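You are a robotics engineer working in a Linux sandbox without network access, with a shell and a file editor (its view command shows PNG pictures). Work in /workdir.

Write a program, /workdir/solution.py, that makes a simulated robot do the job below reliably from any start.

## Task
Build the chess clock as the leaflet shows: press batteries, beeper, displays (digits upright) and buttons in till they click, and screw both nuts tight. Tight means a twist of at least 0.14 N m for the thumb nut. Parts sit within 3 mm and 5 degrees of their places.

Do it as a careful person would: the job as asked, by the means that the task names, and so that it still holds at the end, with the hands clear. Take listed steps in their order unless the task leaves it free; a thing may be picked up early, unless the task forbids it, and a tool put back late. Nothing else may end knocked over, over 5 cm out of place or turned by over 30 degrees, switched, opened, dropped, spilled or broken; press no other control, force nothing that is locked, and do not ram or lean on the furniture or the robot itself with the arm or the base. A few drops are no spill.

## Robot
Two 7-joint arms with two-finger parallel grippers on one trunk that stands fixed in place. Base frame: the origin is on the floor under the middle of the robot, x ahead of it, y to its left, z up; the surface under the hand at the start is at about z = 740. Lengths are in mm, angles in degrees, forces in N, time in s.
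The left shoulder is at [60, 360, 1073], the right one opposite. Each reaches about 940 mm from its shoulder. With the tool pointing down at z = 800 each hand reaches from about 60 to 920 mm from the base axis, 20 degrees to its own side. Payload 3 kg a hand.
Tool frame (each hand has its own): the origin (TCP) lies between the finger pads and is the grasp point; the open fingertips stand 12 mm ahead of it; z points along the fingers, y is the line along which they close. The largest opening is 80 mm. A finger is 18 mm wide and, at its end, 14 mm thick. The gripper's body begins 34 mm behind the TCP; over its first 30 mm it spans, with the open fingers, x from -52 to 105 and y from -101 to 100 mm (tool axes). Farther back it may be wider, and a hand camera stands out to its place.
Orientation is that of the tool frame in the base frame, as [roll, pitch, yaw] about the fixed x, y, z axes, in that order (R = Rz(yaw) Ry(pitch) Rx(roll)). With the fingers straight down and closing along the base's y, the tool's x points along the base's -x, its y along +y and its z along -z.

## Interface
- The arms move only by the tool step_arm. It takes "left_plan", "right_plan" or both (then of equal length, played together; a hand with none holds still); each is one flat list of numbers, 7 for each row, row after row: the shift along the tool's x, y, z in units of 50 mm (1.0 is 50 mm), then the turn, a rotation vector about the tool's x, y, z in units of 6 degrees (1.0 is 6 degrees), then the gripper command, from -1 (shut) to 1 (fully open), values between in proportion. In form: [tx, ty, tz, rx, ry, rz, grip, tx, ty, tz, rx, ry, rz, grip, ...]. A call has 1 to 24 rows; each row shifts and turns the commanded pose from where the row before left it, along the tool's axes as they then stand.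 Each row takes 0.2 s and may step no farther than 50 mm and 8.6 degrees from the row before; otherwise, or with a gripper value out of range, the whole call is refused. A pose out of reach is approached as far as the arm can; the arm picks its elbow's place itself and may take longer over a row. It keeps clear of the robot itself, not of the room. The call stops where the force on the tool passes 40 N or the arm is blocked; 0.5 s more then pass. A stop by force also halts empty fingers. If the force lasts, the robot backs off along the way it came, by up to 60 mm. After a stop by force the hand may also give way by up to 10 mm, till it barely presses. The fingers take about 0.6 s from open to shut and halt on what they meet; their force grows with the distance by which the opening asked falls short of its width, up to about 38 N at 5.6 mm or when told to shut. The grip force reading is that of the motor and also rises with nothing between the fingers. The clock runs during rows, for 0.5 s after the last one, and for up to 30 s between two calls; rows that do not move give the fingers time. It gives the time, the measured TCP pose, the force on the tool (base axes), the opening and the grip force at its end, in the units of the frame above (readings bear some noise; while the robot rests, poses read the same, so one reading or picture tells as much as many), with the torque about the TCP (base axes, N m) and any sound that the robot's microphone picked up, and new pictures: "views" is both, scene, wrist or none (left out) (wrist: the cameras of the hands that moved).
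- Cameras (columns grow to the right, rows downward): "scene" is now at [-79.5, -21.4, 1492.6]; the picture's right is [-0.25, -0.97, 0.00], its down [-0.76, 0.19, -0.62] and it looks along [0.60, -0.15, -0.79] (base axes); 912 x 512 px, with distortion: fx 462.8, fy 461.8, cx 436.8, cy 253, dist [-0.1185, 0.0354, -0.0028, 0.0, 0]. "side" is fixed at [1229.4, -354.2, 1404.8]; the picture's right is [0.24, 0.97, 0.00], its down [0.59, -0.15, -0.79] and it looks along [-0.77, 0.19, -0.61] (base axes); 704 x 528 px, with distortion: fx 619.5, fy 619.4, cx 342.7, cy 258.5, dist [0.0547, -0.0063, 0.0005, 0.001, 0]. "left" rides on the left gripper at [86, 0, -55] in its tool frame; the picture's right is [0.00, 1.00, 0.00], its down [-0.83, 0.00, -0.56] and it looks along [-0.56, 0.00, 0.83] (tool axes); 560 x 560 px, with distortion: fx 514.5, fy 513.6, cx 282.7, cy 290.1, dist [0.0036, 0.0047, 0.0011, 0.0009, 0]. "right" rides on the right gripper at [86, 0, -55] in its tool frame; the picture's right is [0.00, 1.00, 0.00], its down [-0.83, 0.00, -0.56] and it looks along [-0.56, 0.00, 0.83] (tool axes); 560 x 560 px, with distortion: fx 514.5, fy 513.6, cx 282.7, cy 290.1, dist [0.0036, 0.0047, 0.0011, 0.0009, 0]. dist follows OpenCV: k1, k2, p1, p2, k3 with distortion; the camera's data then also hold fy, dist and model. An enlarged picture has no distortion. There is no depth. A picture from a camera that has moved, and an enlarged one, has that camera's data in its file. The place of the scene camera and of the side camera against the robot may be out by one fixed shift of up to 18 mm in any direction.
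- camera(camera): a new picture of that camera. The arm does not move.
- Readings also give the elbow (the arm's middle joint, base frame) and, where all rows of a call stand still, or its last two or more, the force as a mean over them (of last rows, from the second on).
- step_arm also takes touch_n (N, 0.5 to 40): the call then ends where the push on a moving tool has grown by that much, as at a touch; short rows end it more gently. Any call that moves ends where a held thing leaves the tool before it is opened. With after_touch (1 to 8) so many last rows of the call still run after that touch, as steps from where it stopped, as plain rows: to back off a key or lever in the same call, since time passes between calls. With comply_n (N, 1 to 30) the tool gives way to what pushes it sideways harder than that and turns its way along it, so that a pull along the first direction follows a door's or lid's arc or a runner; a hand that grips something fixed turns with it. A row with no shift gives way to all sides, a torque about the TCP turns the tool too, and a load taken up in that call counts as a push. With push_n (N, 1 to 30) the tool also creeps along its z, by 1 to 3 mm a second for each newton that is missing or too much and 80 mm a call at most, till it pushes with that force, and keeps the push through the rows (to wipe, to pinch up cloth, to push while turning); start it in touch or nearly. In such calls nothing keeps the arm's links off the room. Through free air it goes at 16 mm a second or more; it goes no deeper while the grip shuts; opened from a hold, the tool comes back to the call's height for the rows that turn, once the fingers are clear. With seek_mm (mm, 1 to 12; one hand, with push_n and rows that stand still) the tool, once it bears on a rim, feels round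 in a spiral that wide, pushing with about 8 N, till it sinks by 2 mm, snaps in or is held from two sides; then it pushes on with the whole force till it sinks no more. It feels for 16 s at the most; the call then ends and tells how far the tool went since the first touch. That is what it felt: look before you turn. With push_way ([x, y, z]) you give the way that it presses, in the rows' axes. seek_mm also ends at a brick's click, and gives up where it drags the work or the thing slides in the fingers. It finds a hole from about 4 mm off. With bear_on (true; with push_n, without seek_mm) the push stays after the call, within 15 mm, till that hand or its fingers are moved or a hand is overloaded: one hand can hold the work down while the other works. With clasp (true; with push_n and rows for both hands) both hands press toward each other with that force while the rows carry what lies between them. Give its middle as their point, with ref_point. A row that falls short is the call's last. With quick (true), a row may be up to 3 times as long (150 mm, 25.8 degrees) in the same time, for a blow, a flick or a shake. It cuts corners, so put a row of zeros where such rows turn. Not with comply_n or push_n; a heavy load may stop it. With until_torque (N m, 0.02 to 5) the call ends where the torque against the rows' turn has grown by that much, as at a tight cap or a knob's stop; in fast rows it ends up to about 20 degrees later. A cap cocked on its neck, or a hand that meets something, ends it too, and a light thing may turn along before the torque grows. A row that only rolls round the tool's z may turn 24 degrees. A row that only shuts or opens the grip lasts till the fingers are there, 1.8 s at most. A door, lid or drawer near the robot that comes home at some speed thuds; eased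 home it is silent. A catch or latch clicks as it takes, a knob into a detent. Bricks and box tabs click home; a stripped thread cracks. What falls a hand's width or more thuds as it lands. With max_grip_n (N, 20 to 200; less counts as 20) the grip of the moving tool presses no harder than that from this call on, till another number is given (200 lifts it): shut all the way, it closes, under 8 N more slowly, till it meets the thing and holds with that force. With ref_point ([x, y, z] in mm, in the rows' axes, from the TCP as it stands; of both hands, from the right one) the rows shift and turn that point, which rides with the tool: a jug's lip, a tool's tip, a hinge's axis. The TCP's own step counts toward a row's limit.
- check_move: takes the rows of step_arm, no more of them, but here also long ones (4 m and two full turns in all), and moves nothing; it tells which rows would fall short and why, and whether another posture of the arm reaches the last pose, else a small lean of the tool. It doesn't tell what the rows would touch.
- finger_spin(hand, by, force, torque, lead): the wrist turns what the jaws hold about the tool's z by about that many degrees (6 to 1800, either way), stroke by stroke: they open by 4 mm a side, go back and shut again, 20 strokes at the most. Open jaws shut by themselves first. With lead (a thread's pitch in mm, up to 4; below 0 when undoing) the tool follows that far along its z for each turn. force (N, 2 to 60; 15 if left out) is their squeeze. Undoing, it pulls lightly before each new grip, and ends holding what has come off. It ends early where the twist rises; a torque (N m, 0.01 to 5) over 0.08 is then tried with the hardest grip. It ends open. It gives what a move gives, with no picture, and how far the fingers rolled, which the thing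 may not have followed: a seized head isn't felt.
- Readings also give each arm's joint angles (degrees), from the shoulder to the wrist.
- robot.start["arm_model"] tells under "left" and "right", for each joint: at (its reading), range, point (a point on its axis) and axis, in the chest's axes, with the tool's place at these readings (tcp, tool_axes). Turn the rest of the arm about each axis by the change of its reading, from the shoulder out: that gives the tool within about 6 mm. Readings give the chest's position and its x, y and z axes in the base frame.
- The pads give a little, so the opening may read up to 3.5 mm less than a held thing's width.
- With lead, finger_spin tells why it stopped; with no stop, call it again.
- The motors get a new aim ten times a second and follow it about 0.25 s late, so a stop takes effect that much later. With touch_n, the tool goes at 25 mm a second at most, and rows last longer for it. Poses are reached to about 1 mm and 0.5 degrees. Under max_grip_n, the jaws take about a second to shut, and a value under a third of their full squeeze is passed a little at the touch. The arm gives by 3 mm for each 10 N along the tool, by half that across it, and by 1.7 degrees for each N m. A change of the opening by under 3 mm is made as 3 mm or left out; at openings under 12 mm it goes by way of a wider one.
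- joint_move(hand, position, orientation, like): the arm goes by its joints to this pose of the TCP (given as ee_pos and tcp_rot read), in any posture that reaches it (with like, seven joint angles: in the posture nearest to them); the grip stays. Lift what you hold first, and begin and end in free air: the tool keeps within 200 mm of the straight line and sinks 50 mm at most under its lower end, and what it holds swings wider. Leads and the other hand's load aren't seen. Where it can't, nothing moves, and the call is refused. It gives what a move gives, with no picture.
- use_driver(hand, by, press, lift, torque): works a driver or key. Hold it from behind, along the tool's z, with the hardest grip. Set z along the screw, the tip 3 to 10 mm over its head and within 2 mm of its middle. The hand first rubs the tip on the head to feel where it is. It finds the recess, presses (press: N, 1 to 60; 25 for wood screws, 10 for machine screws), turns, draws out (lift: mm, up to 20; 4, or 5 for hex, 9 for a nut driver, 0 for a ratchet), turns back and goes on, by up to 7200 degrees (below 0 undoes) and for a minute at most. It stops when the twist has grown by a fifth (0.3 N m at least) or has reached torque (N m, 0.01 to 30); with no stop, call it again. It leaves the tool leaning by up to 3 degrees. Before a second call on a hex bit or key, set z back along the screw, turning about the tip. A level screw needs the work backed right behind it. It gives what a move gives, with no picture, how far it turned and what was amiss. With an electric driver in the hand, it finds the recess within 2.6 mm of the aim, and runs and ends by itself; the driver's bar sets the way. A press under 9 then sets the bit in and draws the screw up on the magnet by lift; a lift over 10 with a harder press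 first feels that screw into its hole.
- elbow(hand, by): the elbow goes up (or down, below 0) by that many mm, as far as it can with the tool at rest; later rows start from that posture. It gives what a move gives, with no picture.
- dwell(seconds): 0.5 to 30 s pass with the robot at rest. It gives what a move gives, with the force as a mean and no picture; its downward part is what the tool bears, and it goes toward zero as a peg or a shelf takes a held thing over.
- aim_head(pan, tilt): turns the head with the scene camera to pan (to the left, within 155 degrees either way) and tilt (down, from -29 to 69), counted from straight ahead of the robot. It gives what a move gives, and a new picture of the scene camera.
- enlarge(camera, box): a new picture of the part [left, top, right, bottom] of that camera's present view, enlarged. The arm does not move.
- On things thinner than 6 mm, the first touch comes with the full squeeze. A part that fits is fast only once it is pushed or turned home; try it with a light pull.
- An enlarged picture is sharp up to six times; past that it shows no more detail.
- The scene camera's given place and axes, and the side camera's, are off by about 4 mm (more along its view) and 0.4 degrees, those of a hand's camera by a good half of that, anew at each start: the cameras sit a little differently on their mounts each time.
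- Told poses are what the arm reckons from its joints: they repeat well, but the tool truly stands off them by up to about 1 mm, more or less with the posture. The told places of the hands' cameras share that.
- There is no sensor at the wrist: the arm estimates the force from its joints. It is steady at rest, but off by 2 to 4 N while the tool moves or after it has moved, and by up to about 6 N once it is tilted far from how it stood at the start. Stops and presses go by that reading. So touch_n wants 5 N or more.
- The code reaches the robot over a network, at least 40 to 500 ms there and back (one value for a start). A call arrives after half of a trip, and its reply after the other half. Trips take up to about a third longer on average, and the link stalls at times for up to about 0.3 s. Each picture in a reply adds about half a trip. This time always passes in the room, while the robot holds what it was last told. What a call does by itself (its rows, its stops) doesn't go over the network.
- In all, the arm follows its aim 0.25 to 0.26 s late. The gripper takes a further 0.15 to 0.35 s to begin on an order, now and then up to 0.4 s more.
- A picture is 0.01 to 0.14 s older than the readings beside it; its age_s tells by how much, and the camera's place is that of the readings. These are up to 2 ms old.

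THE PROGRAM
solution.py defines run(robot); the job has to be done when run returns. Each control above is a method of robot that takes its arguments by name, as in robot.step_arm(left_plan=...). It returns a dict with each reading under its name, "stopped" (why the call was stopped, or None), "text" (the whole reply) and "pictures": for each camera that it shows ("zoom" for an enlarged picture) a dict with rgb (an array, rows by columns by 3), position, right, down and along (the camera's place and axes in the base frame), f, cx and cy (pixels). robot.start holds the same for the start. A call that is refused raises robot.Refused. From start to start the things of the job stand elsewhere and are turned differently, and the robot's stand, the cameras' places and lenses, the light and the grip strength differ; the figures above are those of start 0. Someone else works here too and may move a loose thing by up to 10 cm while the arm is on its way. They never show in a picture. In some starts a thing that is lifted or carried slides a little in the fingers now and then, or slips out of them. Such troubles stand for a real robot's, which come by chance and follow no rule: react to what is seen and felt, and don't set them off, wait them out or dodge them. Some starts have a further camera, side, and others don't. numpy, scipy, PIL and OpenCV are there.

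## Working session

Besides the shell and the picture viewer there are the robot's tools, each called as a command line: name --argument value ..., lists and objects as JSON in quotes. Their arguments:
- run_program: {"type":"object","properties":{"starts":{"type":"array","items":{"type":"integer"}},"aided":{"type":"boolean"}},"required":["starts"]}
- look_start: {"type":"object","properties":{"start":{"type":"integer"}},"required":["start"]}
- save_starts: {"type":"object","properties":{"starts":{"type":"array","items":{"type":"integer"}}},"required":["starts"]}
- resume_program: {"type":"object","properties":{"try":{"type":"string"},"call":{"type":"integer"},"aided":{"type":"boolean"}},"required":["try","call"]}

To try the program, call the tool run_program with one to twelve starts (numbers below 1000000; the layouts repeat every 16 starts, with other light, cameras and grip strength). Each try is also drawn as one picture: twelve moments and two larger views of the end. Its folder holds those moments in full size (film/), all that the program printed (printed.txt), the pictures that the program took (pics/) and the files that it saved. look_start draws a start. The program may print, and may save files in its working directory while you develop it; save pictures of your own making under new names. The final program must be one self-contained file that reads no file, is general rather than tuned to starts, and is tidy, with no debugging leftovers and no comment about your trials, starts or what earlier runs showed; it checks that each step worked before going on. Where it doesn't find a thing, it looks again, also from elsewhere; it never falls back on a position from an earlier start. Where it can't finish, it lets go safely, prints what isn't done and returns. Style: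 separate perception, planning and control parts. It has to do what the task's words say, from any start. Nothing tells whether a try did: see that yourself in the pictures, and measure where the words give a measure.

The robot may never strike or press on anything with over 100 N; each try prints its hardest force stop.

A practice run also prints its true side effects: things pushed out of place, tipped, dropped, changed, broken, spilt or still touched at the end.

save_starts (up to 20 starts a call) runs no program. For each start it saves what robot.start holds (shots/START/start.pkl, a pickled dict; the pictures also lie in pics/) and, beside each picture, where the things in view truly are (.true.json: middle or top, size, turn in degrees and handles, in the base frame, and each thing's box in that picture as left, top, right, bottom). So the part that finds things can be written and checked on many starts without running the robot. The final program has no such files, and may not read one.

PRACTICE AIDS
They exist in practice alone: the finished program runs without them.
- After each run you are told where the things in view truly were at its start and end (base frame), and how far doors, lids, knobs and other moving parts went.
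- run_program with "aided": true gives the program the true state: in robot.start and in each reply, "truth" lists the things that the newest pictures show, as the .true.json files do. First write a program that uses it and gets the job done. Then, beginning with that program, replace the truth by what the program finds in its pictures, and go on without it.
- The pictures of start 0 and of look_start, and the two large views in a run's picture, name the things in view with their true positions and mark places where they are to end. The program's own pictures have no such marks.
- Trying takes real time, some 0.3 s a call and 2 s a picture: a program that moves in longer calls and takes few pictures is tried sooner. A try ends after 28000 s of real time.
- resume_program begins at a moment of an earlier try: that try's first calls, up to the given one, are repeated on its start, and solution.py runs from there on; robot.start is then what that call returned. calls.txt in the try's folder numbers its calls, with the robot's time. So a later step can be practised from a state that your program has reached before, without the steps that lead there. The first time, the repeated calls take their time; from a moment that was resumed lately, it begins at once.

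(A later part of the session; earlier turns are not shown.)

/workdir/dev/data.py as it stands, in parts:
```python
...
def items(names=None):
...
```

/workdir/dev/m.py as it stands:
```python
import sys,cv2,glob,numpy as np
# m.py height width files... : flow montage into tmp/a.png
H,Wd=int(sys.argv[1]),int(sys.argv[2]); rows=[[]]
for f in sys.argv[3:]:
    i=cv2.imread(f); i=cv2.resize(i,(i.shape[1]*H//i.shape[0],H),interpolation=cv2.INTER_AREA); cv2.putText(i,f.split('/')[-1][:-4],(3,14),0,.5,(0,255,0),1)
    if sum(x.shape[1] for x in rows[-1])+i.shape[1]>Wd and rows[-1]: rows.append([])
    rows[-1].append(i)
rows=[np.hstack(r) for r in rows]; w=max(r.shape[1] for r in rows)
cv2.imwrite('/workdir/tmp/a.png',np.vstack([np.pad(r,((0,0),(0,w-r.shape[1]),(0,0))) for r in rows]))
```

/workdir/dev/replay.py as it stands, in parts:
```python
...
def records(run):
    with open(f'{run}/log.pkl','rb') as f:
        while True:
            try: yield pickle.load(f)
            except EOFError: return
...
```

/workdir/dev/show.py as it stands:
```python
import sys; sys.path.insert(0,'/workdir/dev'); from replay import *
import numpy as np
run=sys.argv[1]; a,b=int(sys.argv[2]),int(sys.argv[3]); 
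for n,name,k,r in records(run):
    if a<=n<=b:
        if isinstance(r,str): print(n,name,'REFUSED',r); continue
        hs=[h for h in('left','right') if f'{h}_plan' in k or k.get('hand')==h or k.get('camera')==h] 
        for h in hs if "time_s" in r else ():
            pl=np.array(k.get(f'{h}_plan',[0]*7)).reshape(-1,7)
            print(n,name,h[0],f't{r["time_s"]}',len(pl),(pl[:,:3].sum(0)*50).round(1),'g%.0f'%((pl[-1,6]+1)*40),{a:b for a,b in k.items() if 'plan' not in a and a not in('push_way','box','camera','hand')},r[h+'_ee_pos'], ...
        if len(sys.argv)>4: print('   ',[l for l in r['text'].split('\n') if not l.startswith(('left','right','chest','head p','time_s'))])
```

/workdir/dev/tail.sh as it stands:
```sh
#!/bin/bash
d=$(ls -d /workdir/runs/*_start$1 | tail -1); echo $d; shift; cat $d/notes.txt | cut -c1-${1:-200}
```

```bash
cd /workdir; dev/tail.sh 4 170 | grep -v "measured clock"
```

```text
/workdir/runs/021_start4
[32] calib left [0.7, -0.8, 0.2, -0.1, 0.3, 0.1] at [609.3 -29.9 740. ], turned -90.1, tilted 0.0
[56] calib right [1.3, -0.4, 2.2, -0.2, 0.2, 0.5] at [609.2 -30.1 740. ], turned -90.1, tilted 0.0
[56] == beeper
[56]  pick beeper right 5 [515.2, -90.5, 747.5]
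[58]  swing [-8.6, 6.8, 39.4, 129.7, -5.9, 45.2, -100.2] [28.9, 5.3, 1.7, 129.8, -0.2, 44.9, -104.2]
[64]  measured beeper [514.7, -90.1, 746.1] tilt1.8 d [-0.8, 0.8, -1.4] sup [0.6, 0.77]
[69]  grip right beeper 14.6 at [0.0, 0.0, 19.5]
[73]  held beeper [-0.6, -0.1, -0.2, -0.0, 0.1, 0.0] sup0.70
[74]  measured case [609.0, -30.3, 764.5] tilt0.0 d [-0.0, -0.1, 0.3] sup [0.64]
[76]  held beeper [-0.0, -0.1, 0.1, -0.0, 0.1, 0.0] sup0.73
[77]  measured case [609.0, -30.4, 764.5] tilt0.0 d [0.0, -0.0, -0.0] sup [0.64, 0.53]
[77]  frame [0.0, 0.0, 0.0, 0.0, 0.0, 0.0]
[81]   feel 6 True [-0.2, 0.4, 2.2] F [-1.3, 0.1, 1.5] w 14.8
[82]   feel 12 True [-0.5, 0.6, 2.1] F [-0.5, 0.7, 1.3] w 14.8
[83]   feel 20 True [-2.8, 0.9, 0.1] F [-0.2, 0.3, 3.0] w 14.8
[84]   feel 30 False [-4.6, 1.3, -3.1] F [-9.6, -1.9, 28.6] w 14.8
[88] == left battery
[88]  pick battery left 3 [759.5, 168.9, 747.1]
[96]  measured battery [758.5, 169.4, 747.2] tilt90.0 d [-0.1, 0.1, -0.3] sup [0.47, 0.64]
[101]  grip left battery 13.2 at [0.0, 0.0, 8.0]
[105]  held battery [0.0, 0.5, -0.0, 0.0, 0.2, 0.1] sup0.81
[108]  held battery [-0.0, 0.1, 0.1, -0.0, 0.1, -0.1] sup0.75
[109]  frame [0.0, 0.0, 0.0, 0.0, 0.0, 0.0]
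[113]   feel 6 True [0.6, 0.5, 12.2] F [-0.1, -0.4, 1.0] w 13.2
[115]   feel 6 True [0.5, 0.6, 12.2] F [1.0, 0.1, 2.4] w 13.2
[117]   feel 6 True [-0.7, -0.2, 12.7] F [0.0, 1.0, 1.1] w 13.2
[119]   feel 6 True [0.2, 1.1, 11.8] F [0.2, 0.1, 3.3] w 13.2
[121]   feel 6 True [-0.1, -0.1, 12.1] F [1.1, -0.3, 1.9] w 13.2
[123]   feel 6 True [0.9, 0.9, 11.9] F [0.4, -2.0, 2.0] w 13.2
[125]   feel 6 True [-0.4, -0.3, 12.0] F [1.2, 0.2, -0.1] w 13.2
[127]   feel 6 True [0.9, -0.5, 11.7] F [-0.3, -0.2, 3.0] w 13.2
[129]   feel 6 True [-0.3, 0.9, 11.7] F [-1.0, -0.8, 1.5] w 13.2
[131]   feel 6 True [1.4, 0.0, 11.7] F [-0.2, 0.3, 1.9] w 13.2
[133]   feel 6 True [-1.5, 0.6, 5.1] F [2.8, -1.4, 2.6] w 13.2
[134]    ! step_arm snap 
[134]   feel 12 False [-1.6, 0.5, 0.7] F [2.0, 1.7, 8.9] w 13.2
[138] == right battery
[138]  pick battery right 3 [498.0, 58.5, 747.0]
[146]  measured battery [498.2, 57.8, 747.3] tilt90.0 d [-0.3, 0.3, -0.6] sup [0.58, 0.69]
[151]  grip right battery 13.2 at [0.0, 0.0, 8.0]
[155]  held battery [0.5, -0.1, -0.0, -0.0, 0.2, -0.0] sup0.76
[158]  held battery [0.2, 0.0, -0.1, 0.0, 0.1, 0.0] sup0.72
[159]  frame [0.0, 0.0, 0.0, 0.0, 0.0, 0.0]
[163]   feel 6 True [0.1, 0.9, 5.2] F [-0.3, -1.3, 3.6] w 13.2
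[164]    ! step_arm snap 
[164]   feel 12 False [0.0, 0.7, 0.1] F [-0.5, -1.5, 11.3] w 13.2
[168] == board
[168]  pick board left 8 [602.1, 169.8, 758.4]
[176]  measured board [598.2, 169.2, 763.6] tilt5.6 d [0.1, -0.1, 0.0] sup [0.67, 0.66]
[181]  grip left board 13.2 at [12.0, 0.0, 18.0]
[185]  held board [0.4, 0.0, 0.1, -0.2, -0.7, 0.2] sup0.24
[188]  held board [0.4, 0.3, 0.3, 0.2, 0.7, -0.0] sup0.50
[189]  frame [0.0, 0.0, 0.0, 0.0, 0.0, 0.0]
[194]   feel 6 True [0.1, 0.8, 0.6] F [-0.2, 0.3, 2.1] w 13.2
[198] == left display
[198]  pick display left 9 [698.5, 3.8, 745.9]
[204]  measured display [697.2, 5.5, 743.1] tilt4.0 d [-0.1, -0.1, 0.3] sup [0.56, 0.82]
[209]  grip left display 23.2 at [8.8, 0.0, 23.8]
[214]  held display [-0.0, 0.4, -0.3, 0.1, -0.1, 0.0] sup0.50
[217]  held display [-0.0, 0.0, -0.1, 0.0, -0.2, -0.0] sup0.52
[218]  frame [-0.0, -0.2, -0.1, -0.0, -0.0, -0.0]
[222]   feel 6 True [0.2, -0.4, 0.6] F [-1.5, 0.3, 2.2] w 23.2
[223]   feel 12 True [0.1, 0.2, 0.4] F [0.0, 0.3, 2.9] w 23.2
[224]   feel 20 True [0.6, 0.2, -0.2] F [0.5, -0.5, 3.5] w 23.2
[225]    ! step_arm snap stopped in row 15 (left hand): the force on the tool changed by as much as was asked; the commanded pose now l
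[225]   feel 30 True [0.5, 0.8, -3.0] F [3.3, -0.3, 0.3] w 23.2
[229] == right display
[229]  pick display right 16 [431.7, 201.4, 747.1]
[231]  swing [9.4, -28.9, -28.5, 147.5, -15.5, 59.3, -7.9] [-19.8, -25.3, -0.8, 147.8, -0.4, 57.5, -20.4]
[239]  measured display [431.9, 201.4, 747.1] tilt0.0 d [0.2, -0.1, 0.9] sup [0.67, 0.7]
[244]  grip right display 23.1 at [5.3, 0.0, 26.9]
[249]  held display [-0.2, -0.1, 0.2, -0.0, 0.1, -0.2] sup0.60
[252]  held display [-0.1, 0.0, 0.1, -0.0, -0.1, -0.1] sup0.58
[253]  frame [0.1, -0.1, 0.4, -0.1, 0.0, -0.0]
[257]   feel 6 True [0.4, 0.4, 0.4] F [1.0, -0.3, 2.3] w 23.1
[258]   feel 12 True [-0.3, 0.5, 0.4] F [1.1, -0.1, 3.7] w 23.1
[259]    ! step_arm snap stopped in row 13 (right hand): the force on the tool changed by as much as was asked; the commanded pose now 
[259]   feel 20 True [0.5, 0.9, -0.9] F [1.1, -1.4, 3.2] w 23.1
[263] == button 1
[263]  pick button right 6 [687.1, -477.8, 746.5]
[271]  measured button [690.7, -476.7, 746.5] tilt90.0 d [0.2, -0.1, -0.2] sup [0.54, 0.62]
[276]  grip right button 11.8 at [2.5, 0.0, 7.0]
[280]  held button [-0.5, -0.1, -0.2, 0.0, -0.2, -0.0] sup0.35
[283]  across [-0.6, 0.3, 1.2, -0.1, 0.0, -0.0]
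[288]  grip left button 11.8 at [0.0, 0.0, 26.7]
[296]  held button [0.1, 0.4, 0.0, -0.0, -0.0, -0.0] sup0.25
[299]  held button [0.1, 0.1, -0.0, -0.0, 0.0, -0.0] sup0.32
[300]  frame [-0.3, 0.3, 0.0, 0.0, -0.0, 0.0]
[304]   feel 6 True [0.2, -0.3, 9.9] F [1.7, 0.2, 2.2] w 11.8
[306]   feel 6 True [0.3, -0.1, 9.8] F [1.1, -0.1, 2.2] w 11.8
[308]   feel 6 True [-0.5, 0.3, 9.7] F [0.7, 0.7, 1.9] w 11.8
[310]   feel 6 True [0.1, 0.6, 9.7] F [1.7, 0.9, 2.6] w 11.8
[312]   feel 6 True [1.0, -0.7, 9.7] F [0.5, -0.5, -0.2] w 11.8
[314]   feel 6 True [1.4, 1.5, 9.8] F [1.6, -0.6, 2.6] w 11.8
[316]   feel 6 True [-0.9, 0.3, 9.8] F [1.0, -0.1, 2.1] w 11.8
[318]   feel 6 True [0.7, -0.9, 9.9] F [2.3, 0.8, 2.1] w 11.8
[320]   feel 6 True [0.1, 0.9, 9.8] F [1.3, 0.3, 1.1] w 11.8
[322]   feel 6 True [1.6, 0.1, 9.7] F [0.9, 0.2, 1.7] w 11.8
[324]   feel 6 True [-2.2, -0.1, 9.7] F [0.0, -2.1, 3.1] w 11.8
Setback: the button 1 does not go in.
[327]  held button [0.2, 0.1, 0.1, -0.0, -0.1, -0.0] sup0.29
[329]   feel 6 True [8.7, 133.8, -22.5] F [1.0, -1.1, 2.9] w 11.8
[340] == button 1
[340]  pick button right 6 [713.5, 0.6, 746.4]
[347]  measured button [707.8, 0.8, 751.0] tilt180.0 d [-0.0, -0.1, -0.0] sup [0.6, 0.82]
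[352]  grip right button 12.0 at [0.0, 0.0, 2.0]
[355]  swing [-51.2, 64.4, 79.0, 133.7, 73.8, 27.9, -154.3] [17.8, 18.0, 3.2, 134.0, 108.1, 79.6, -153.8]
[358]  held button [0.3, -0.1, -0.0, -0.1, -0.1, -0.0] sup0.93
[361]  across [-0.3, 0.5, 0.5, 0.1, -0.0, 0.1]
[366]  grip left button 11.6 at [0.0, 0.0, 26.7]
[374]  swing [79.6, 33.1, -50.7, 107.9, 31.9, 54.4, 14.2] [32.8, 22.5, 1.4, 109.2, -0.4, 48.7, 34.7]
[377]  held button [-0.0, 0.4, 0.0, 0.0, -0.0, 0.0] sup0.23
[380]  held button [0.0, 0.1, -0.0, -0.0, 0.0, -0.0] sup0.34
[381]  frame [0.9, -0.4, 0.0, 0.0, -0.0, -0.0]
[385]    ! step_arm snap stopped in row 10 (left hand): the force on the tool changed by as much as was asked; the commanded pose now l
[385]   feel 6 True [-0.4, 0.6, 2.2] F [1.0, -0.1, 1.9] w 11.6
[389] == button 2
[389]  pick button right 11 [541.1, -288.0, 754.5]
[397]  measured button [540.6, -287.7, 754.5] tilt90.0 d [-0.4, -0.1, -0.1] sup [0.38, 0.53]
[402]  grip right button 11.5 at [2.5, 0.0, 9.0]
[405]  swing [-24.9, 42.9, 57.1, 115.5, 19.6, 22.4, -89.0] [23.3, 26.7, 3.7, 110.4, 66.8, 41.7, -115.7]
[408]  held button [-0.6, -0.1, -0.3, -0.0, -0.3, 0.1] sup0.46
[411]  across [-0.8, 0.4, 1.1, -0.0, -0.1, 0.1]
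[416]  grip left button 12.0 at [0.0, 0.0, 26.7]
[424]  held button [0.1, 0.2, 0.0, 0.0, -0.1, 0.0] sup0.36
[427]  held button [0.0, 0.1, -0.0, 0.1, 0.1, 0.0] sup0.37
[428]  frame [0.3, 0.2, 0.4, -0.1, 0.1, 0.1]
[432]   feel 6 True [0.9, 0.4, 7.8] F [0.9, 0.0, 1.9] w 12.0
[434]   feel 6 True [0.5, 0.6, 8.0] F [0.6, 0.6, 1.0] w 12.0
[436]   feel 6 True [0.0, 0.2, 7.7] F [0.6, -1.7, 2.1] w 12.0
[438]   feel 6 True [0.1, 1.0, 7.9] F [0.8, -1.2, 1.5] w 12.0
[440]   feel 6 True [0.4, -0.3, 7.6] F [-0.2, -0.5, 0.6] w 12.0
[442]   feel 6 True [0.8, 0.5, 7.8] F [-1.2, -1.4, 2.3] w 12.0
[444]   feel 6 True [-0.3, -1.2, 7.9] F [-0.4, -1.3, 0.8] w 12.0
[446]   feel 6 True [1.6, -0.3, 7.7] F [-0.4, 0.5, 2.0] w 12.0
[448]   feel 6 True [-0.3, 0.8, 7.8] F [1.9, -0.2, 2.0] w 12.0
[450]   feel 6 True [1.6, 0.8, 7.8] F [2.0, -1.9, 2.4] w 12.0
[452]   feel 6 True [-1.0, 0.3, 7.8] F [-0.1, 1.2, 2.5] w 12.0
Setback: the button 2 does not go in.
[455]  held button [0.0, 0.0, -0.0, 0.0, 0.1, -0.0] sup0.37
[457]   feel 6 True [31.9, -67.6, -24.9] F [1.7, 0.2, 2.5] w 12.0
[461]  swing [24.5, -34.3, -42.2, 146.7, -25.4, 62.7, 0.0] [-19.8, -25.3, -0.8, 147.8, -0.4, 57.5, -20.4]
[470] == button 2
[470]  pick button left 6 [508.2, -49.5, 751.0]
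[476]  measured button [508.5, -50.1, 751.0] tilt180.0 d [-0.0, -0.1, -0.3] sup [0.45, 0.78]
[481]  grip left button 12.0 at [0.0, 0.0, 2.0]
[484]  swing [-53.1, 73.6, 81.8, 135.0, 65.1, 20.0, -150.3] [17.8, 18.0, 3.2, 134.0, 108.2, 79.6, -153.8]
[487]  held button [0.2, 0.2, 0.1, -0.1, 0.0, 0.0] sup0.19
[490]  across [-1.2, -0.1, -0.7, -0.0, -0.0, -0.1]
[495]  grip right button 11.6 at [0.0, 0.0, 26.7]
[503]  held button [0.2, -0.0, 0.1, -0.0, -0.2, -0.0] sup0.20
[506]  held button [0.1, -0.1, 0.0, 0.0, -0.1, 0.0] sup0.28
[507]  frame [-0.0, -0.1, 0.0, -0.0, -0.0, -0.1]
[511]    ! step_arm snap stopped in row 9 (right hand): the force on the tool changed by as much as was asked; the commanded pose now l
[511]   feel 6 True [-0.3, -0.1, 2.7] F [-0.4, 0.8, 2.0] w 11.3
[515] == button 3
[515]  pick button right 29 [760.8, -61.8, 746.4]
[521]  measured button [759.9, -60.4, 745.8] tilt90.0 d [0.8, -0.1, -0.9] sup [0.55, 0.62]
[526]  grip right button 21.6 at [0.0, -11.0, 6.5]
[531]  held button [0.2, -0.0, -0.1, -0.0, -0.0, -0.0] sup0.67
[535]  pick button left 8 [710.0, -11.0, 746.5]
[545]  measured button [707.0, -10.9, 746.5] tilt90.0 d [0.0, 0.1, -0.0] sup [0.34, 0.86]
[550]  grip left button 12.0 at [2.5, 0.0, 7.0]
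[554]  swing [-25.3, 43.8, 57.7, 115.5, 17.7, 21.4, -87.4] [23.3, 26.7, 3.7, 110.4, 66.8, 41.7, -115.7]
[557]  held button [-0.2, 0.2, -0.2, -0.0, -0.1, 0.0] sup0.71
[560]  across [-1.4, 0.3, 0.4, -0.1, 0.0, 0.0]
[565]  grip right button 11.6 at [0.0, 0.0, 26.7]
[573]  held button [-0.2, -0.1, -0.1, 0.0, 0.2, -0.0] sup0.68
[576]  held button [0.1, -0.0, -0.0, -0.0, 0.1, 0.0] sup0.70
[577]  frame [0.2, 0.0, 0.2, 0.0, 0.1, 0.1]
[581]   feel 6 True [-0.2, 0.1, 1.3] F [-0.9, -1.5, 3.3] w 11.6
[582]    ! step_arm snap stopped in row 9 (right hand): the force on the tool changed by as much as was asked; the commanded pose now l
[582]   feel 12 True [0.1, 0.4, 0.4] F [0.6, -1.7, 2.1] w 11.6
[586] == button 4
[586]  pick button right 29 [547.0, -135.8, 746.5]
[588]  swing [64.0, 9.0, -39.6, 128.5, 8.3, 45.0, -69.5] [23.3, 7.1, 1.4, 128.5, -0.2, 44.6, -63.6]
[594]  measured button [547.1, -136.0, 746.5] tilt90.0 d [0.0, 0.0, -0.0] sup [0.59, 0.82]
[599]  grip right button 21.6 at [0.0, 11.0, 6.5]
[603]  held button [-0.5, -0.1, -0.4, 0.0, 0.0, -0.0] sup0.71
[607]  pick button right 18 [510.0, -49.0, 746.5]
[614]  measured button [508.2, -48.3, 746.5] tilt90.0 d [-0.3, 0.0, -0.2] sup [0.55, 0.47]
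[619]  grip right button 11.9 at [2.5, 0.0, 9.0]
[623]  swing [-9.8, 33.2, 40.9, 112.9, 44.4, 28.9, -104.4] [23.3, 26.7, 3.7, 110.4, 66.8, 41.7, -115.7]
[626]  held button [0.2, -0.0, 0.1, -0.0, -0.0, -0.0] sup0.19
[629]  across [-0.3, -0.1, -0.1, 0.0, -0.0, 0.0]
[634]  grip left button 11.6 at [0.0, 0.0, 26.7]
[642]  held button [0.1, 0.3, 0.0, 0.0, -0.0, 0.0] sup0.37
[645]  held button [-0.0, 0.1, 0.0, -0.0, 0.0, -0.0] sup0.30
[646]  frame [-0.1, -0.1, 0.1, -0.0, -0.0, -0.2]
[650]   feel 6 True [-0.1, 0.4, 9.0] F [0.8, -0.8, 2.1] w 11.8
[652]   feel 6 True [0.6, -0.7, 8.9] F [0.3, 0.3, 2.5] w 11.8
[654]   feel 6 True [-1.0, 0.7, 9.2] F [0.6, -1.3, 1.6] w 11.8
[656]   feel 6 True [0.3, 0.8, 9.0] F [-0.4, 1.4, 2.0] w 11.8
[658]   feel 6 True [0.2, -0.4, 9.0] F [0.6, -2.1, 1.2] w 11.8
[660]   feel 6 True [0.5, 0.9, 9.1] F [0.4, -0.3, 2.9] w 11.8
[662]   feel 6 True [-0.4, -0.4, 9.0] F [1.0, 0.4, 2.1] w 11.8
[664]   feel 6 True [0.9, -0.9, 9.0] F [0.3, 0.7, 1.3] w 11.8
[666]   feel 6 True [-1.1, 0.8, 9.0] F [0.1, -2.0, 1.7] w 11.8
[668]   feel 6 True [1.5, 0.3, 8.9] F [-0.2, -1.4, 2.8] w 11.8
[670]   feel 6 True [-1.5, 0.4, 8.9] F [-0.1, -0.4, 1.7] w 11.8
Setback: the button 4 does not go in.
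[673]  held button [0.0, 0.0, 0.1, 0.0, -0.0, 0.0] sup0.35
[675]   feel 6 True [-29.8, -66.3, -23.3] F [1.7, 0.8, 2.2] w 11.8
[679]  swing [14.7, -29.8, -33.4, 147.0, -18.6, 59.7, -5.8] [-19.8, -25.3, -0.8, 147.8, -0.4, 57.5, -20.4]
[688] == button 4
[688]  pick button left 12 [508.8, -43.0, 751.0]
[694]  measured button [509.2, -43.4, 751.0] tilt180.0 d [-0.0, -0.2, -0.3] sup [0.39, 0.78]
[699]  grip left button 12.0 at [0.0, 0.0, 2.0]
[702]  swing [-50.0, 59.7, 77.2, 133.4, 78.7, 32.0, -156.1] [17.8, 18.0, 3.2, 134.0, 108.2, 79.6, -153.8]
[705]  held button [0.7, 0.4, 0.4, -0.1, -0.4, -0.0] sup0.69
[708]  across [-1.0, -0.2, 0.2, -0.1, -0.0, -0.1]
[713]  grip right button 11.6 at [0.0, 0.0, 26.7]
[721]  held button [0.0, 0.0, -0.0, -0.0, 0.0, 0.0] sup0.24
[724]  held button [0.2, 0.0, 0.1, 0.0, -0.1, 0.0] sup0.29
[725]  frame [0.1, -0.5, 0.1, 0.0, 0.0, -0.0]
[729]    ! step_arm snap stopped in row 11 (right hand): the force on the tool changed by as much as was asked; the commanded pose now 
[729]   feel 6 True [-1.0, 0.3, 1.2] F [1.2, 1.7, 1.7] w 11.6
[733] == rocker bar
[733]  pick rocker bar right 7 [571.0, -230.1, 760.0]
[739]  measured rocker bar [571.2, -229.8, 760.0] tilt0.0 d [-0.2, 0.6, -0.7] sup [0.82, 0.71]
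[744]  grip right rocker bar 9.2 at [-20.0, 0.0, 10.0]
[748]  held rocker bar [-0.1, -0.2, -0.0, -0.0, 0.2, -0.1] sup0.63
[751]  held rocker bar [-0.0, -0.1, -0.0, 0.0, 0.0, 0.0] sup0.65
[752]  frame [0.0, 0.0, 0.0, 0.0, 0.0, 0.0]
[756]   feel 6 True [-0.6, 0.5, -0.3] F [-0.6, -0.9, 3.2] w 9.1
[760] == cover
[760]  pick cover right 3 [789.0, -338.0, 755.3]
[766]  measured cover [788.9, -337.0, 754.0] tilt0.0 d [-0.3, -0.0, -0.3] sup [0.89, 0.73]
[771]  grip right cover 23.4 at [0.0, 34.0, 29.0]
[775]  held cover [0.1, -0.2, -0.1, -0.1, -0.1, 0.0] sup0.52
[778]  held cover [0.1, 0.0, -0.0, -0.0, 0.0, -0.0] sup0.58
[779]  frame [0.0, 0.0, 0.0, 0.0, 0.0, 0.0]
[783]   feel 6 True [-0.7, 0.7, 6.3] F [-0.1, -1.2, 1.5] w 23.5
[785]   feel 6 True [0.2, 1.4, 6.6] F [0.1, 1.2, 1.7] w 23.5
[787]   feel 6 True [-0.7, 1.4, 5.1] F [-0.2, -0.4, 1.7] w 23.5
[789]   feel 6 True [0.2, 1.4, 5.3] F [0.3, 0.3, 1.8] w 23.5
[791]   feel 6 True [-0.3, 0.2, 5.2] F [0.2, 0.0, 2.1] w 23.5
[793]   feel 6 True [0.2, 0.8, 5.1] F [-1.2, -0.9, 2.0] w 23.5
[795]   feel 6 True [-0.8, 0.0, 5.5] F [-0.1, -1.2, 3.6] w 23.5
[797]   feel 6 True [0.5, 0.1, 5.3] F [0.7, -0.5, 1.7] w 23.5
[799]   feel 6 True [-0.5, 0.6, 5.2] F [0.0, -1.2, 1.9] w 23.5
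[801]   feel 6 True [0.6, 0.1, 5.9] F [0.0, -0.5, 3.2] w 23.5
[803]   feel 6 True [-0.7, 0.5, 5.4] F [-0.7, -1.0, 4.0] w 23.5
Setback: the cover does not go in.
[806]  held cover [-0.0, 0.0, 0.1, 0.0, -0.2, -0.1] sup0.14
[808]   feel 6 True [209.1, 94.6, -25.1] F [0.1, 0.0, 1.4] w 23.1
[812]  swing [13.3, -29.7, -32.4, 147.1, -17.9, 59.9, -6.4] [-19.9, -25.4, -0.9, 147.9, -0.4, 57.5, -20.4]
[821] == cover
[821]  pick cover right 3 [700.0, -241.7, 754.3]
[827]  measured cover [699.7, -241.1, 754.0] tilt0.0 d [-0.1, 0.0, -0.1] sup [0.87, 0.79]
[832]  grip right cover 23.4 at [0.0, 34.0, 29.0]
[836]  held cover [0.3, -0.2, -0.1, -0.1, 0.3, 0.0] sup0.64
[839]  held cover [0.4, 0.1, -0.3, -0.1, -0.2, -0.1] sup0.74
[840]  frame [0.0, 0.0, 0.0, 0.0, 0.0, 0.0]
[844]   feel 6 True [0.6, 1.6, 7.6] F [2.1, -0.1, 0.5] w 23.4
[846]   feel 6 True [0.5, 0.9, 2.1] F [0.6, -1.2, 2.3] w 23.4
[848]   feel 6 True [-0.4, 1.0, 1.6] F [0.6, -1.5, 3.6] w 23.4
[850]   feel 6 True [0.1, 1.0, 1.9] F [0.1, -1.9, 0.6] w 23.4
[852]   feel 6 True [-0.1, -0.2, 1.8] F [1.3, -0.5, 3.4] w 23.4
[854]   feel 6 True [0.9, -0.0, 1.2] F [0.7, -1.9, 2.4] w 23.5
[858] == left nut
[858]  pick nut left 3 [464.9, -97.2, 747.0]
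[866]  measured nut [464.9, -98.0, 745.6] tilt1.6 d [-0.6, -0.7, -1.4] sup [0.81, 0.87]
[871]  grip left nut 18.8 at [0.0, 0.0, 18.5]
[875]  held nut [0.8, 0.4, 0.3, 0.1, -0.4, 0.0] sup0.81
[878]  held nut [0.0, 0.1, -0.0, 0.0, -0.2, 0.0] sup0.82
[879]  frame [0.0, 0.0, 0.0, 0.0, 0.0, 0.0]
[883]   feel 6 True [0.4, -0.1, 3.9] F [-0.7, 0.1, 2.3] w 18.8
[884]     ['fingers rolled: 1080.0', 'strokes: 7']
[887] == right nut
[887]  pick nut right 4 [447.7, -437.2, 747.0]
Setback: the nut is not where it was.
[902] == right nut
[902]  pick nut right 4 [447.7, -437.2, 747.0]
Setback: the nut is not where it was.
[914] == right nut
[914]  pick nut right 4 [447.7, -437.2, 747.0]
Setback: the nut is not where it was.
Traceback (most recent call last):
  File "solution.py", line 2298, in g
    try: f(robot)
         ~^^^^^^^
  File "solution.py", line 2329, in run
    if slot not in job.world.seated: job.persist(job.install,slot)
                                     ~~~~~~~~~~~^^^^^^^^^^^^^^^^^^
  File "solution.py", line 2211, in persist
    raise Setback("too many setbacks")
<run_path>.Setback: too many setbacks
```

```bash
cd /workdir; python dev/m.py 400 1600 runs/021_start4/o*done*.jpg
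```

```text
(no output)
```

View /workdir/tmp/a.png

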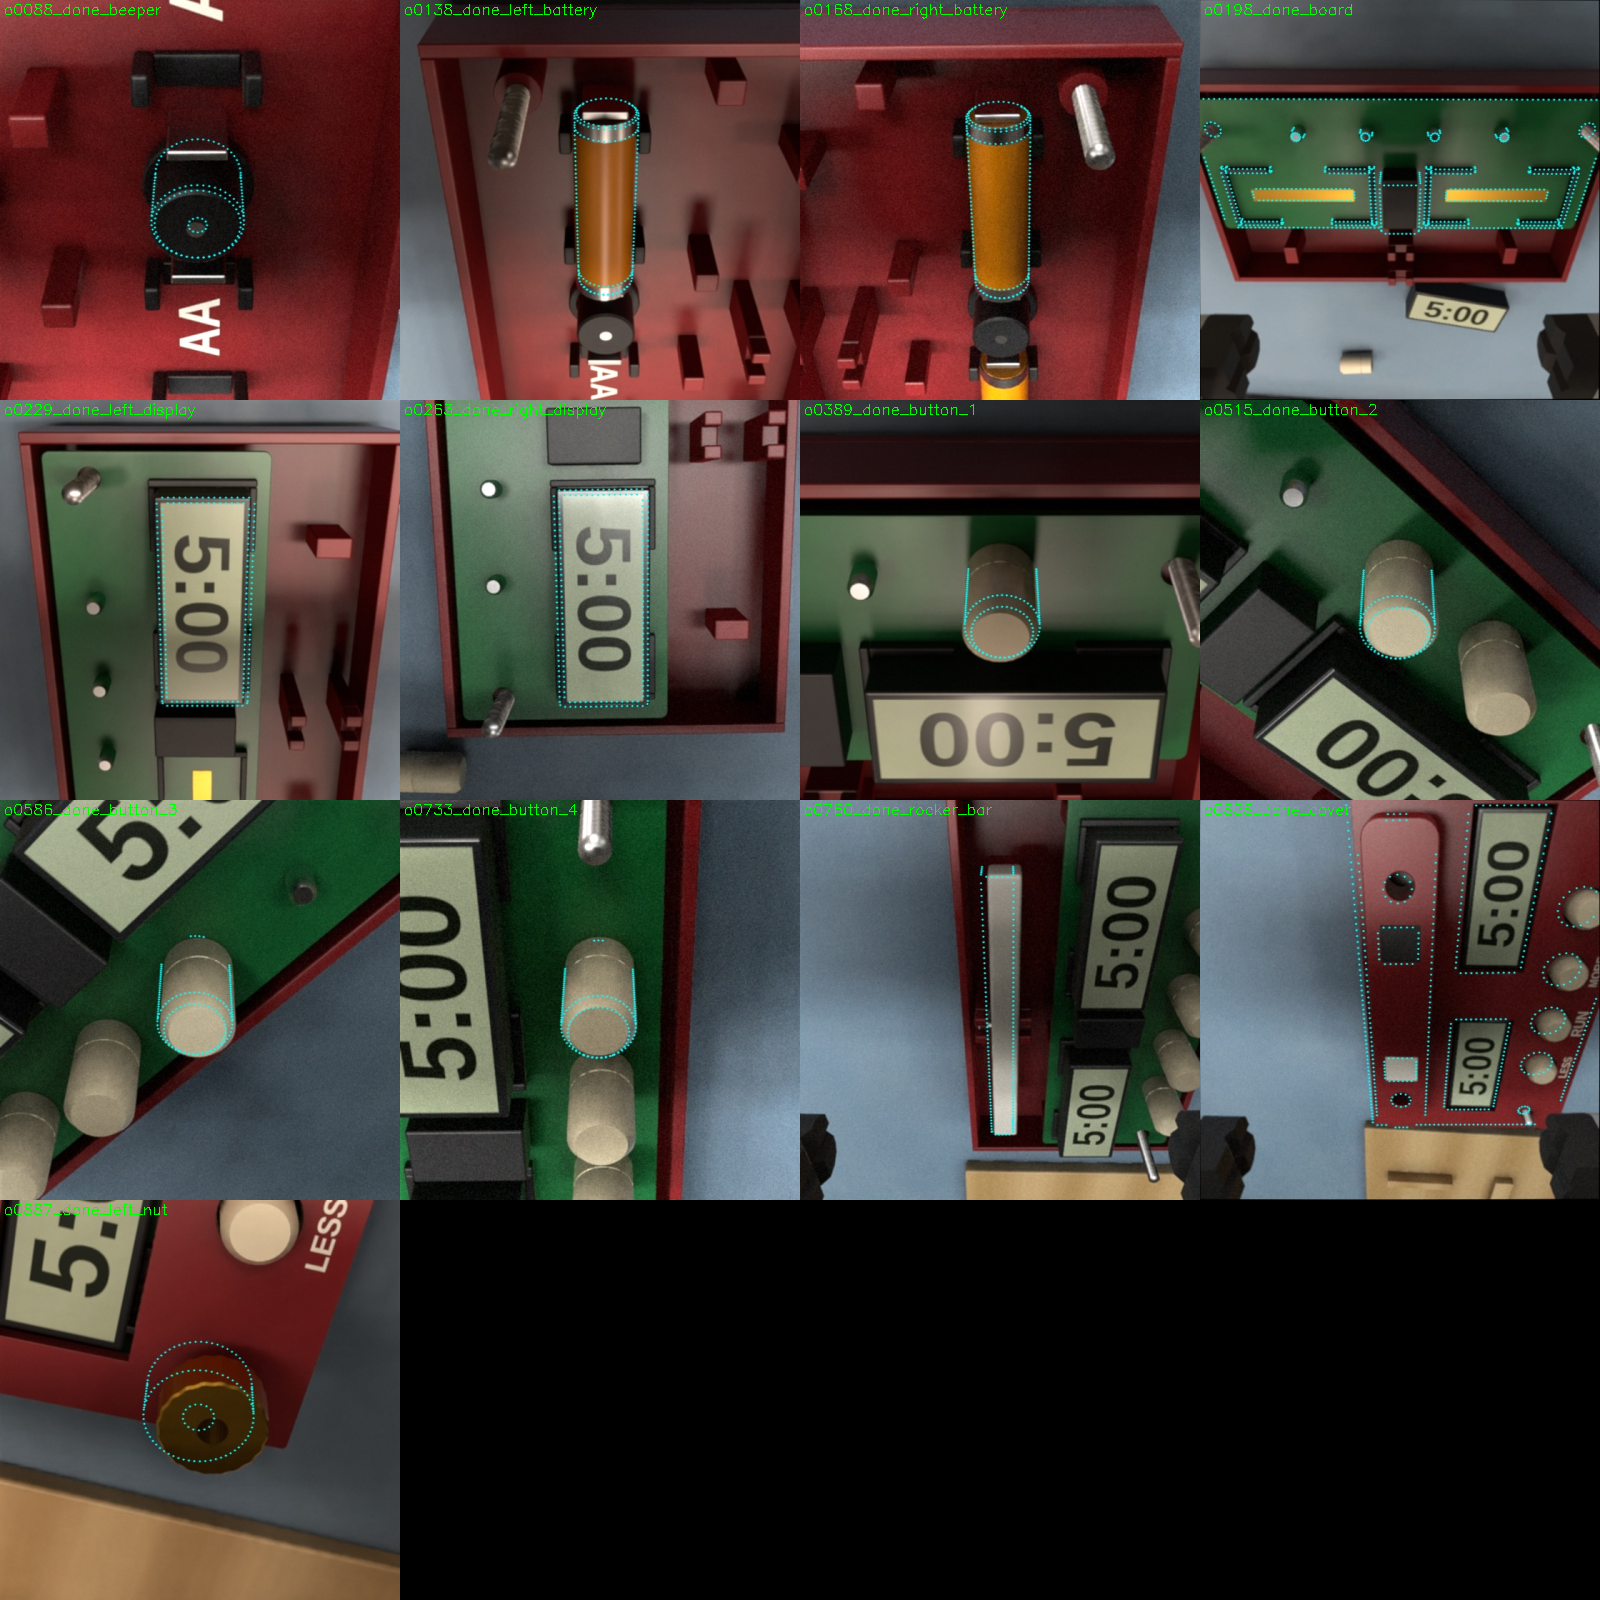

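```bash
cd /workdir; R=runs/021_start4; ls $R/pics | tail -12 | tr '\n' ' '; python dev/m.py 400 1600 $R/o0778*.jpg $R/o0806*.jpg $R/o0204*.jpg $R/o0271*.jpg $R/o0545*.jpg $R/o0280*.jpg $R/o0557*.jpg $R/o0296*.jpg $(ls $R/pics/*.png | tail -1)
```

```text
974_zoom.json 974_zoom.png 975_zoom.json 975_zoom.png 976_zoom.json 976_zoom.png 977_zoom.json 977_zoom.png 978_zoom.json 978_zoom.png 981_zoom.json 981_zoom.png 
```

View /workdir/tmp/a.png

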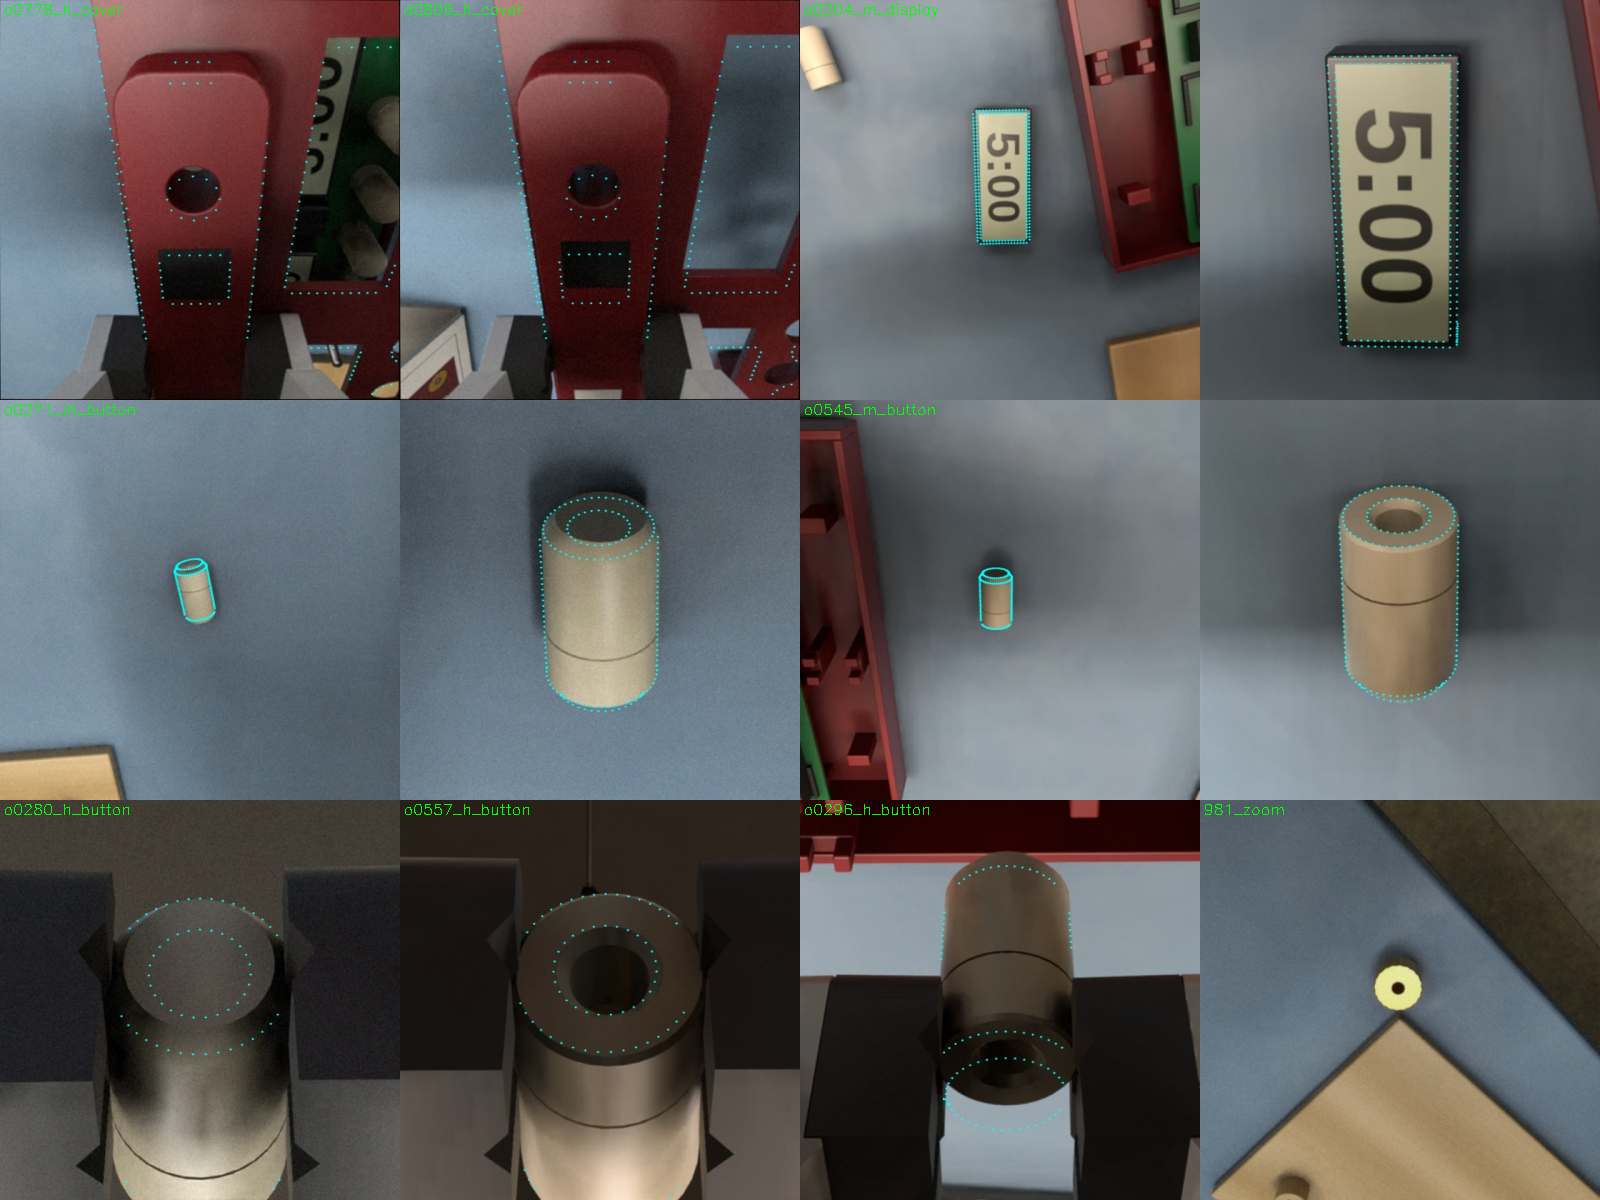

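```bash
cd /workdir; python dev/show.py runs/021_start4 81 85 | cut -c1-190; python dev/show.py runs/021_start4 883 885 | cut -c1-220; python - <<'E'
import sys; sys.path.insert(0,'/workdir/dev'); from replay import *
for n,name,k,r in records('/workdir/runs/021_start4'):
    if name=='finger_spin': print({a:b for a,b in r.items() if not a.startswith(('left','right','chest','text','pictures'))}); print(r['text'][:200],'...',r['text'][-300:])
E
```

```text
81 step_arm r t159.9 9 [0.1 0.  9.9] g0 {'touch_n': 6} [595.2, -30.8, 767.5] [-180.0, 0.4, -90.1] F [-1.3, 0.1, 1.5] T [-0.04, -0.05, 0.06] w 14.8  stopped in row 8 (right hand): the force o
82 step_arm r t162.4 9 [0. 0. 8.] g0 {'touch_n': 12} [595.4, -30.5, 767.4] [-180.0, 0.4, -90.1] F [-0.5, 0.7, 1.3] T [-0.12, -0.01, -0.08] w 14.8  stopped in row 8 (right hand): the force on
83 step_arm r t166.2 13 [ 0.1  0.  12. ] g0 {'touch_n': 20} [595.7, -28.2, 765.4] [-179.6, 0.6, -90.0] F [-0.2, 0.3, 3.0] T [-0.11, -0.03, -0.08] w 14.8  stopped in row 13 (right hand): the 
84 step_arm r t170.8 18 [ 0.1  0.  17. ] g0 {'touch_n': 30} [596.1, -26.4, 762.2] [-179.4, 0.8, -90.0] F [-9.6, -1.9, 28.6] T [-0.3, 0.15, -0.03] w 14.8  
85 step_arm r t173.3 1 [0. 0. 0.] g20 {} [595.7, -26.6, 762.3] [-179.4, 0.8, -90.0] F [-0.5, 0.1, 1.6] T [-0.07, -0.14, -0.16] w 19.7  
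883 step_arm l t1752.4 13 [-0.   0.1 14.4] g0 {'touch_n': 6} [571.4, 38.7, 803.7] [-179.7, -0.2, 105.6] F [-0.7, 0.1, 2.3] T [0.01, -0.22, 0.01] w 18.8  stopped in row 9 (left hand): the force on the tool changed by as m
884 finger_spin l t1814.6 1 [0 0 0] g40 {'by': 1800, 'force': 15, 'torque': 0.2, 'lead': 1.0} [569.8, 40.8, 802.3] [-179.8, -0.1, -75.0] F [-1.8, -0.6, 1.6] T [0.06, -0.32, -0.03] w 30.9  
885 step_arm l t1816.5 5 [  0.   -0.1 -25. ] g31 {} [569.2, 41.0, 827.5] [-179.8, -0.1, -74.9] F [3.4, 1.0, -1.1] T [-0.13, 0.19, -0.15] w 30.9  
{'stopped': None, 'time_s': 1814.6, 'head pan, tilt': [-6.1, 47.0], 'fingers rolled': 1080.0, 'strokes': 7, 'truth': [{'name': 'clock case', 'centre': [604.0, -31.0, 764.0], 'size': [170.0, 100.0, 49.0], 'yaw': -88.0, 'tilt': 0, 'foot_top_z': [740.0, 789.0]}, {'name': 'circuit board', 'centre': [590.0, -32.0, 770.0], 'size': [160.0, 60.0, 14.0], 'yaw': -89.0, 'tilt': 0, 'foot_top_z': [763.0, 776.0]}, {'name': 'rocker bar', 'centre': [637.0, -31.0, 770.0], 'size': [120.0, 20.0, 10.0], 'yaw': -89.0, 'tilt': 1, 'foot_top_z': [764.0, 776.0]}, {'name': 'clock cover', 'centre': [604.0, -31.0, 780.0], 'size': [170.0, 100.0, 28.0], 'yaw': -88.0, 'tilt': 0, 'foot_top_z': [766.0, 794.0]}, {'name': 'white plunger', 'centre': [444.0, -7.0, 751.0], 'size': [22.0, 22.0, 37.0], 'yaw': 40.0, 'tilt': 90, 'foot_top_z': [739.0, 763.0]}, {'name': 'black plunger', 'centre': [426.0, -258.0, 758.0], 'size': [22.0, 22.0, 37.0], 'yaw': -174.0, 'tilt': 0, 'foot_top_z': [740.0, 777.0]}, {'name': 'battery', 'centre': [591.0, -72.0, 755.0], 'size': [50.0, 14.0, 15.0], 'yaw': -89.0, 'tilt': 4, 'foot_top_z': [747.0, 763.0]}, {'name': 'battery', 'centre': [589.0, 8.0, 755.0], 'size': [50.0, 14.0, 15.0], 'yaw': 92.0, 'tilt': 4, 'foot_top_z': [747.0, 763.0]},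 {'name': 'beeper', 'centre': [590.0, -32.0, 755.0], 'size': [16.0, 16.0, 15.0], 'yaw': 92.0, 'tilt': 0, 'foot_top_z': [747.0, 762.0]}, {'name': 'clock display', 'centre': [603.0, -73.0, 773.0], 'size': [58.0, 24.0, 14.0], 'yaw': -89.0, 'tilt': 0, 'foot_top_z': [766.0, 780.0]}, {'name': 'clock display', 'centre': [601.0, 11.0, 773.0], 'size': [58.0, 24.0, 14.0], 'yaw': -89.0, 'tilt': 0, 'foot_top_z': [766.0, 780.0]}, {'name': 'push button', 'centre': [572.0, -45.0, 777.0], 'size': [13.0, 13.0, 22.0], 'yaw': 129.0, 'tilt': 0, 'foot_top_z': [766.0, 788.0]}, {'name': 'push button', 'centre': [572.0, -19.0, 777.0], 'size': [13.0, 13.0, 22.0], 'yaw': 40.0, 'tilt': 0, 'foot_top_z': [766.0, 788.0]}, {'name': 'push button', 'centre': [573.0, -71.0, 777.0], 'size': [13.0, 13.0, 22.0], 'yaw': 102.0, 'tilt': 0, 'foot_top_z': [766.0, 788.0]}, {'name': 'push button', 'centre': [571.0, 7.0, 777.0], 'size': [13.0, 13.0, 22.0], 'yaw': 168.0, 'tilt': 0, 'foot_top_z': [766.0, 788.0]}, {'name': 'thumb nut', 'centre': [449.0, -437.0, 747.0], 'size': [20.0, 20.0, 14.0], 'yaw': 173.0, 'tilt': 0, 'foot_top_z': [740.0, 754.0]}]}
time_s: 1814.6
left_ee_pos: [569.8, 40.8, 802.3]
left_tcp_rot: [-179.8, -0.1, -75.0]
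left_contact_force: [-1.8, -0.6, 1.6]
left_mean force: [-1.74, -0.31, 1.48]
left_wrist_torque: [0.06, -0.32, -0.03] ... idth: 79.9
right_grasp_force: 0.0
right_joint angles: [-12.0, -21.1, -8.8, 152.0, -4.4, 48.8, -17.4]
right_elbow: [20.2, -365.0, 1397.1]
chest position: [-0.2, -0.0, 1073.1]
chest axes: [[1.0, 0.0, 0.0], [0.0, 1.0, 0.0], [0.0, 0.0, 1.0]]
head pan, tilt: [-6.1, 47.0]
fingers rolled: 1080.0
strokes: 7
```

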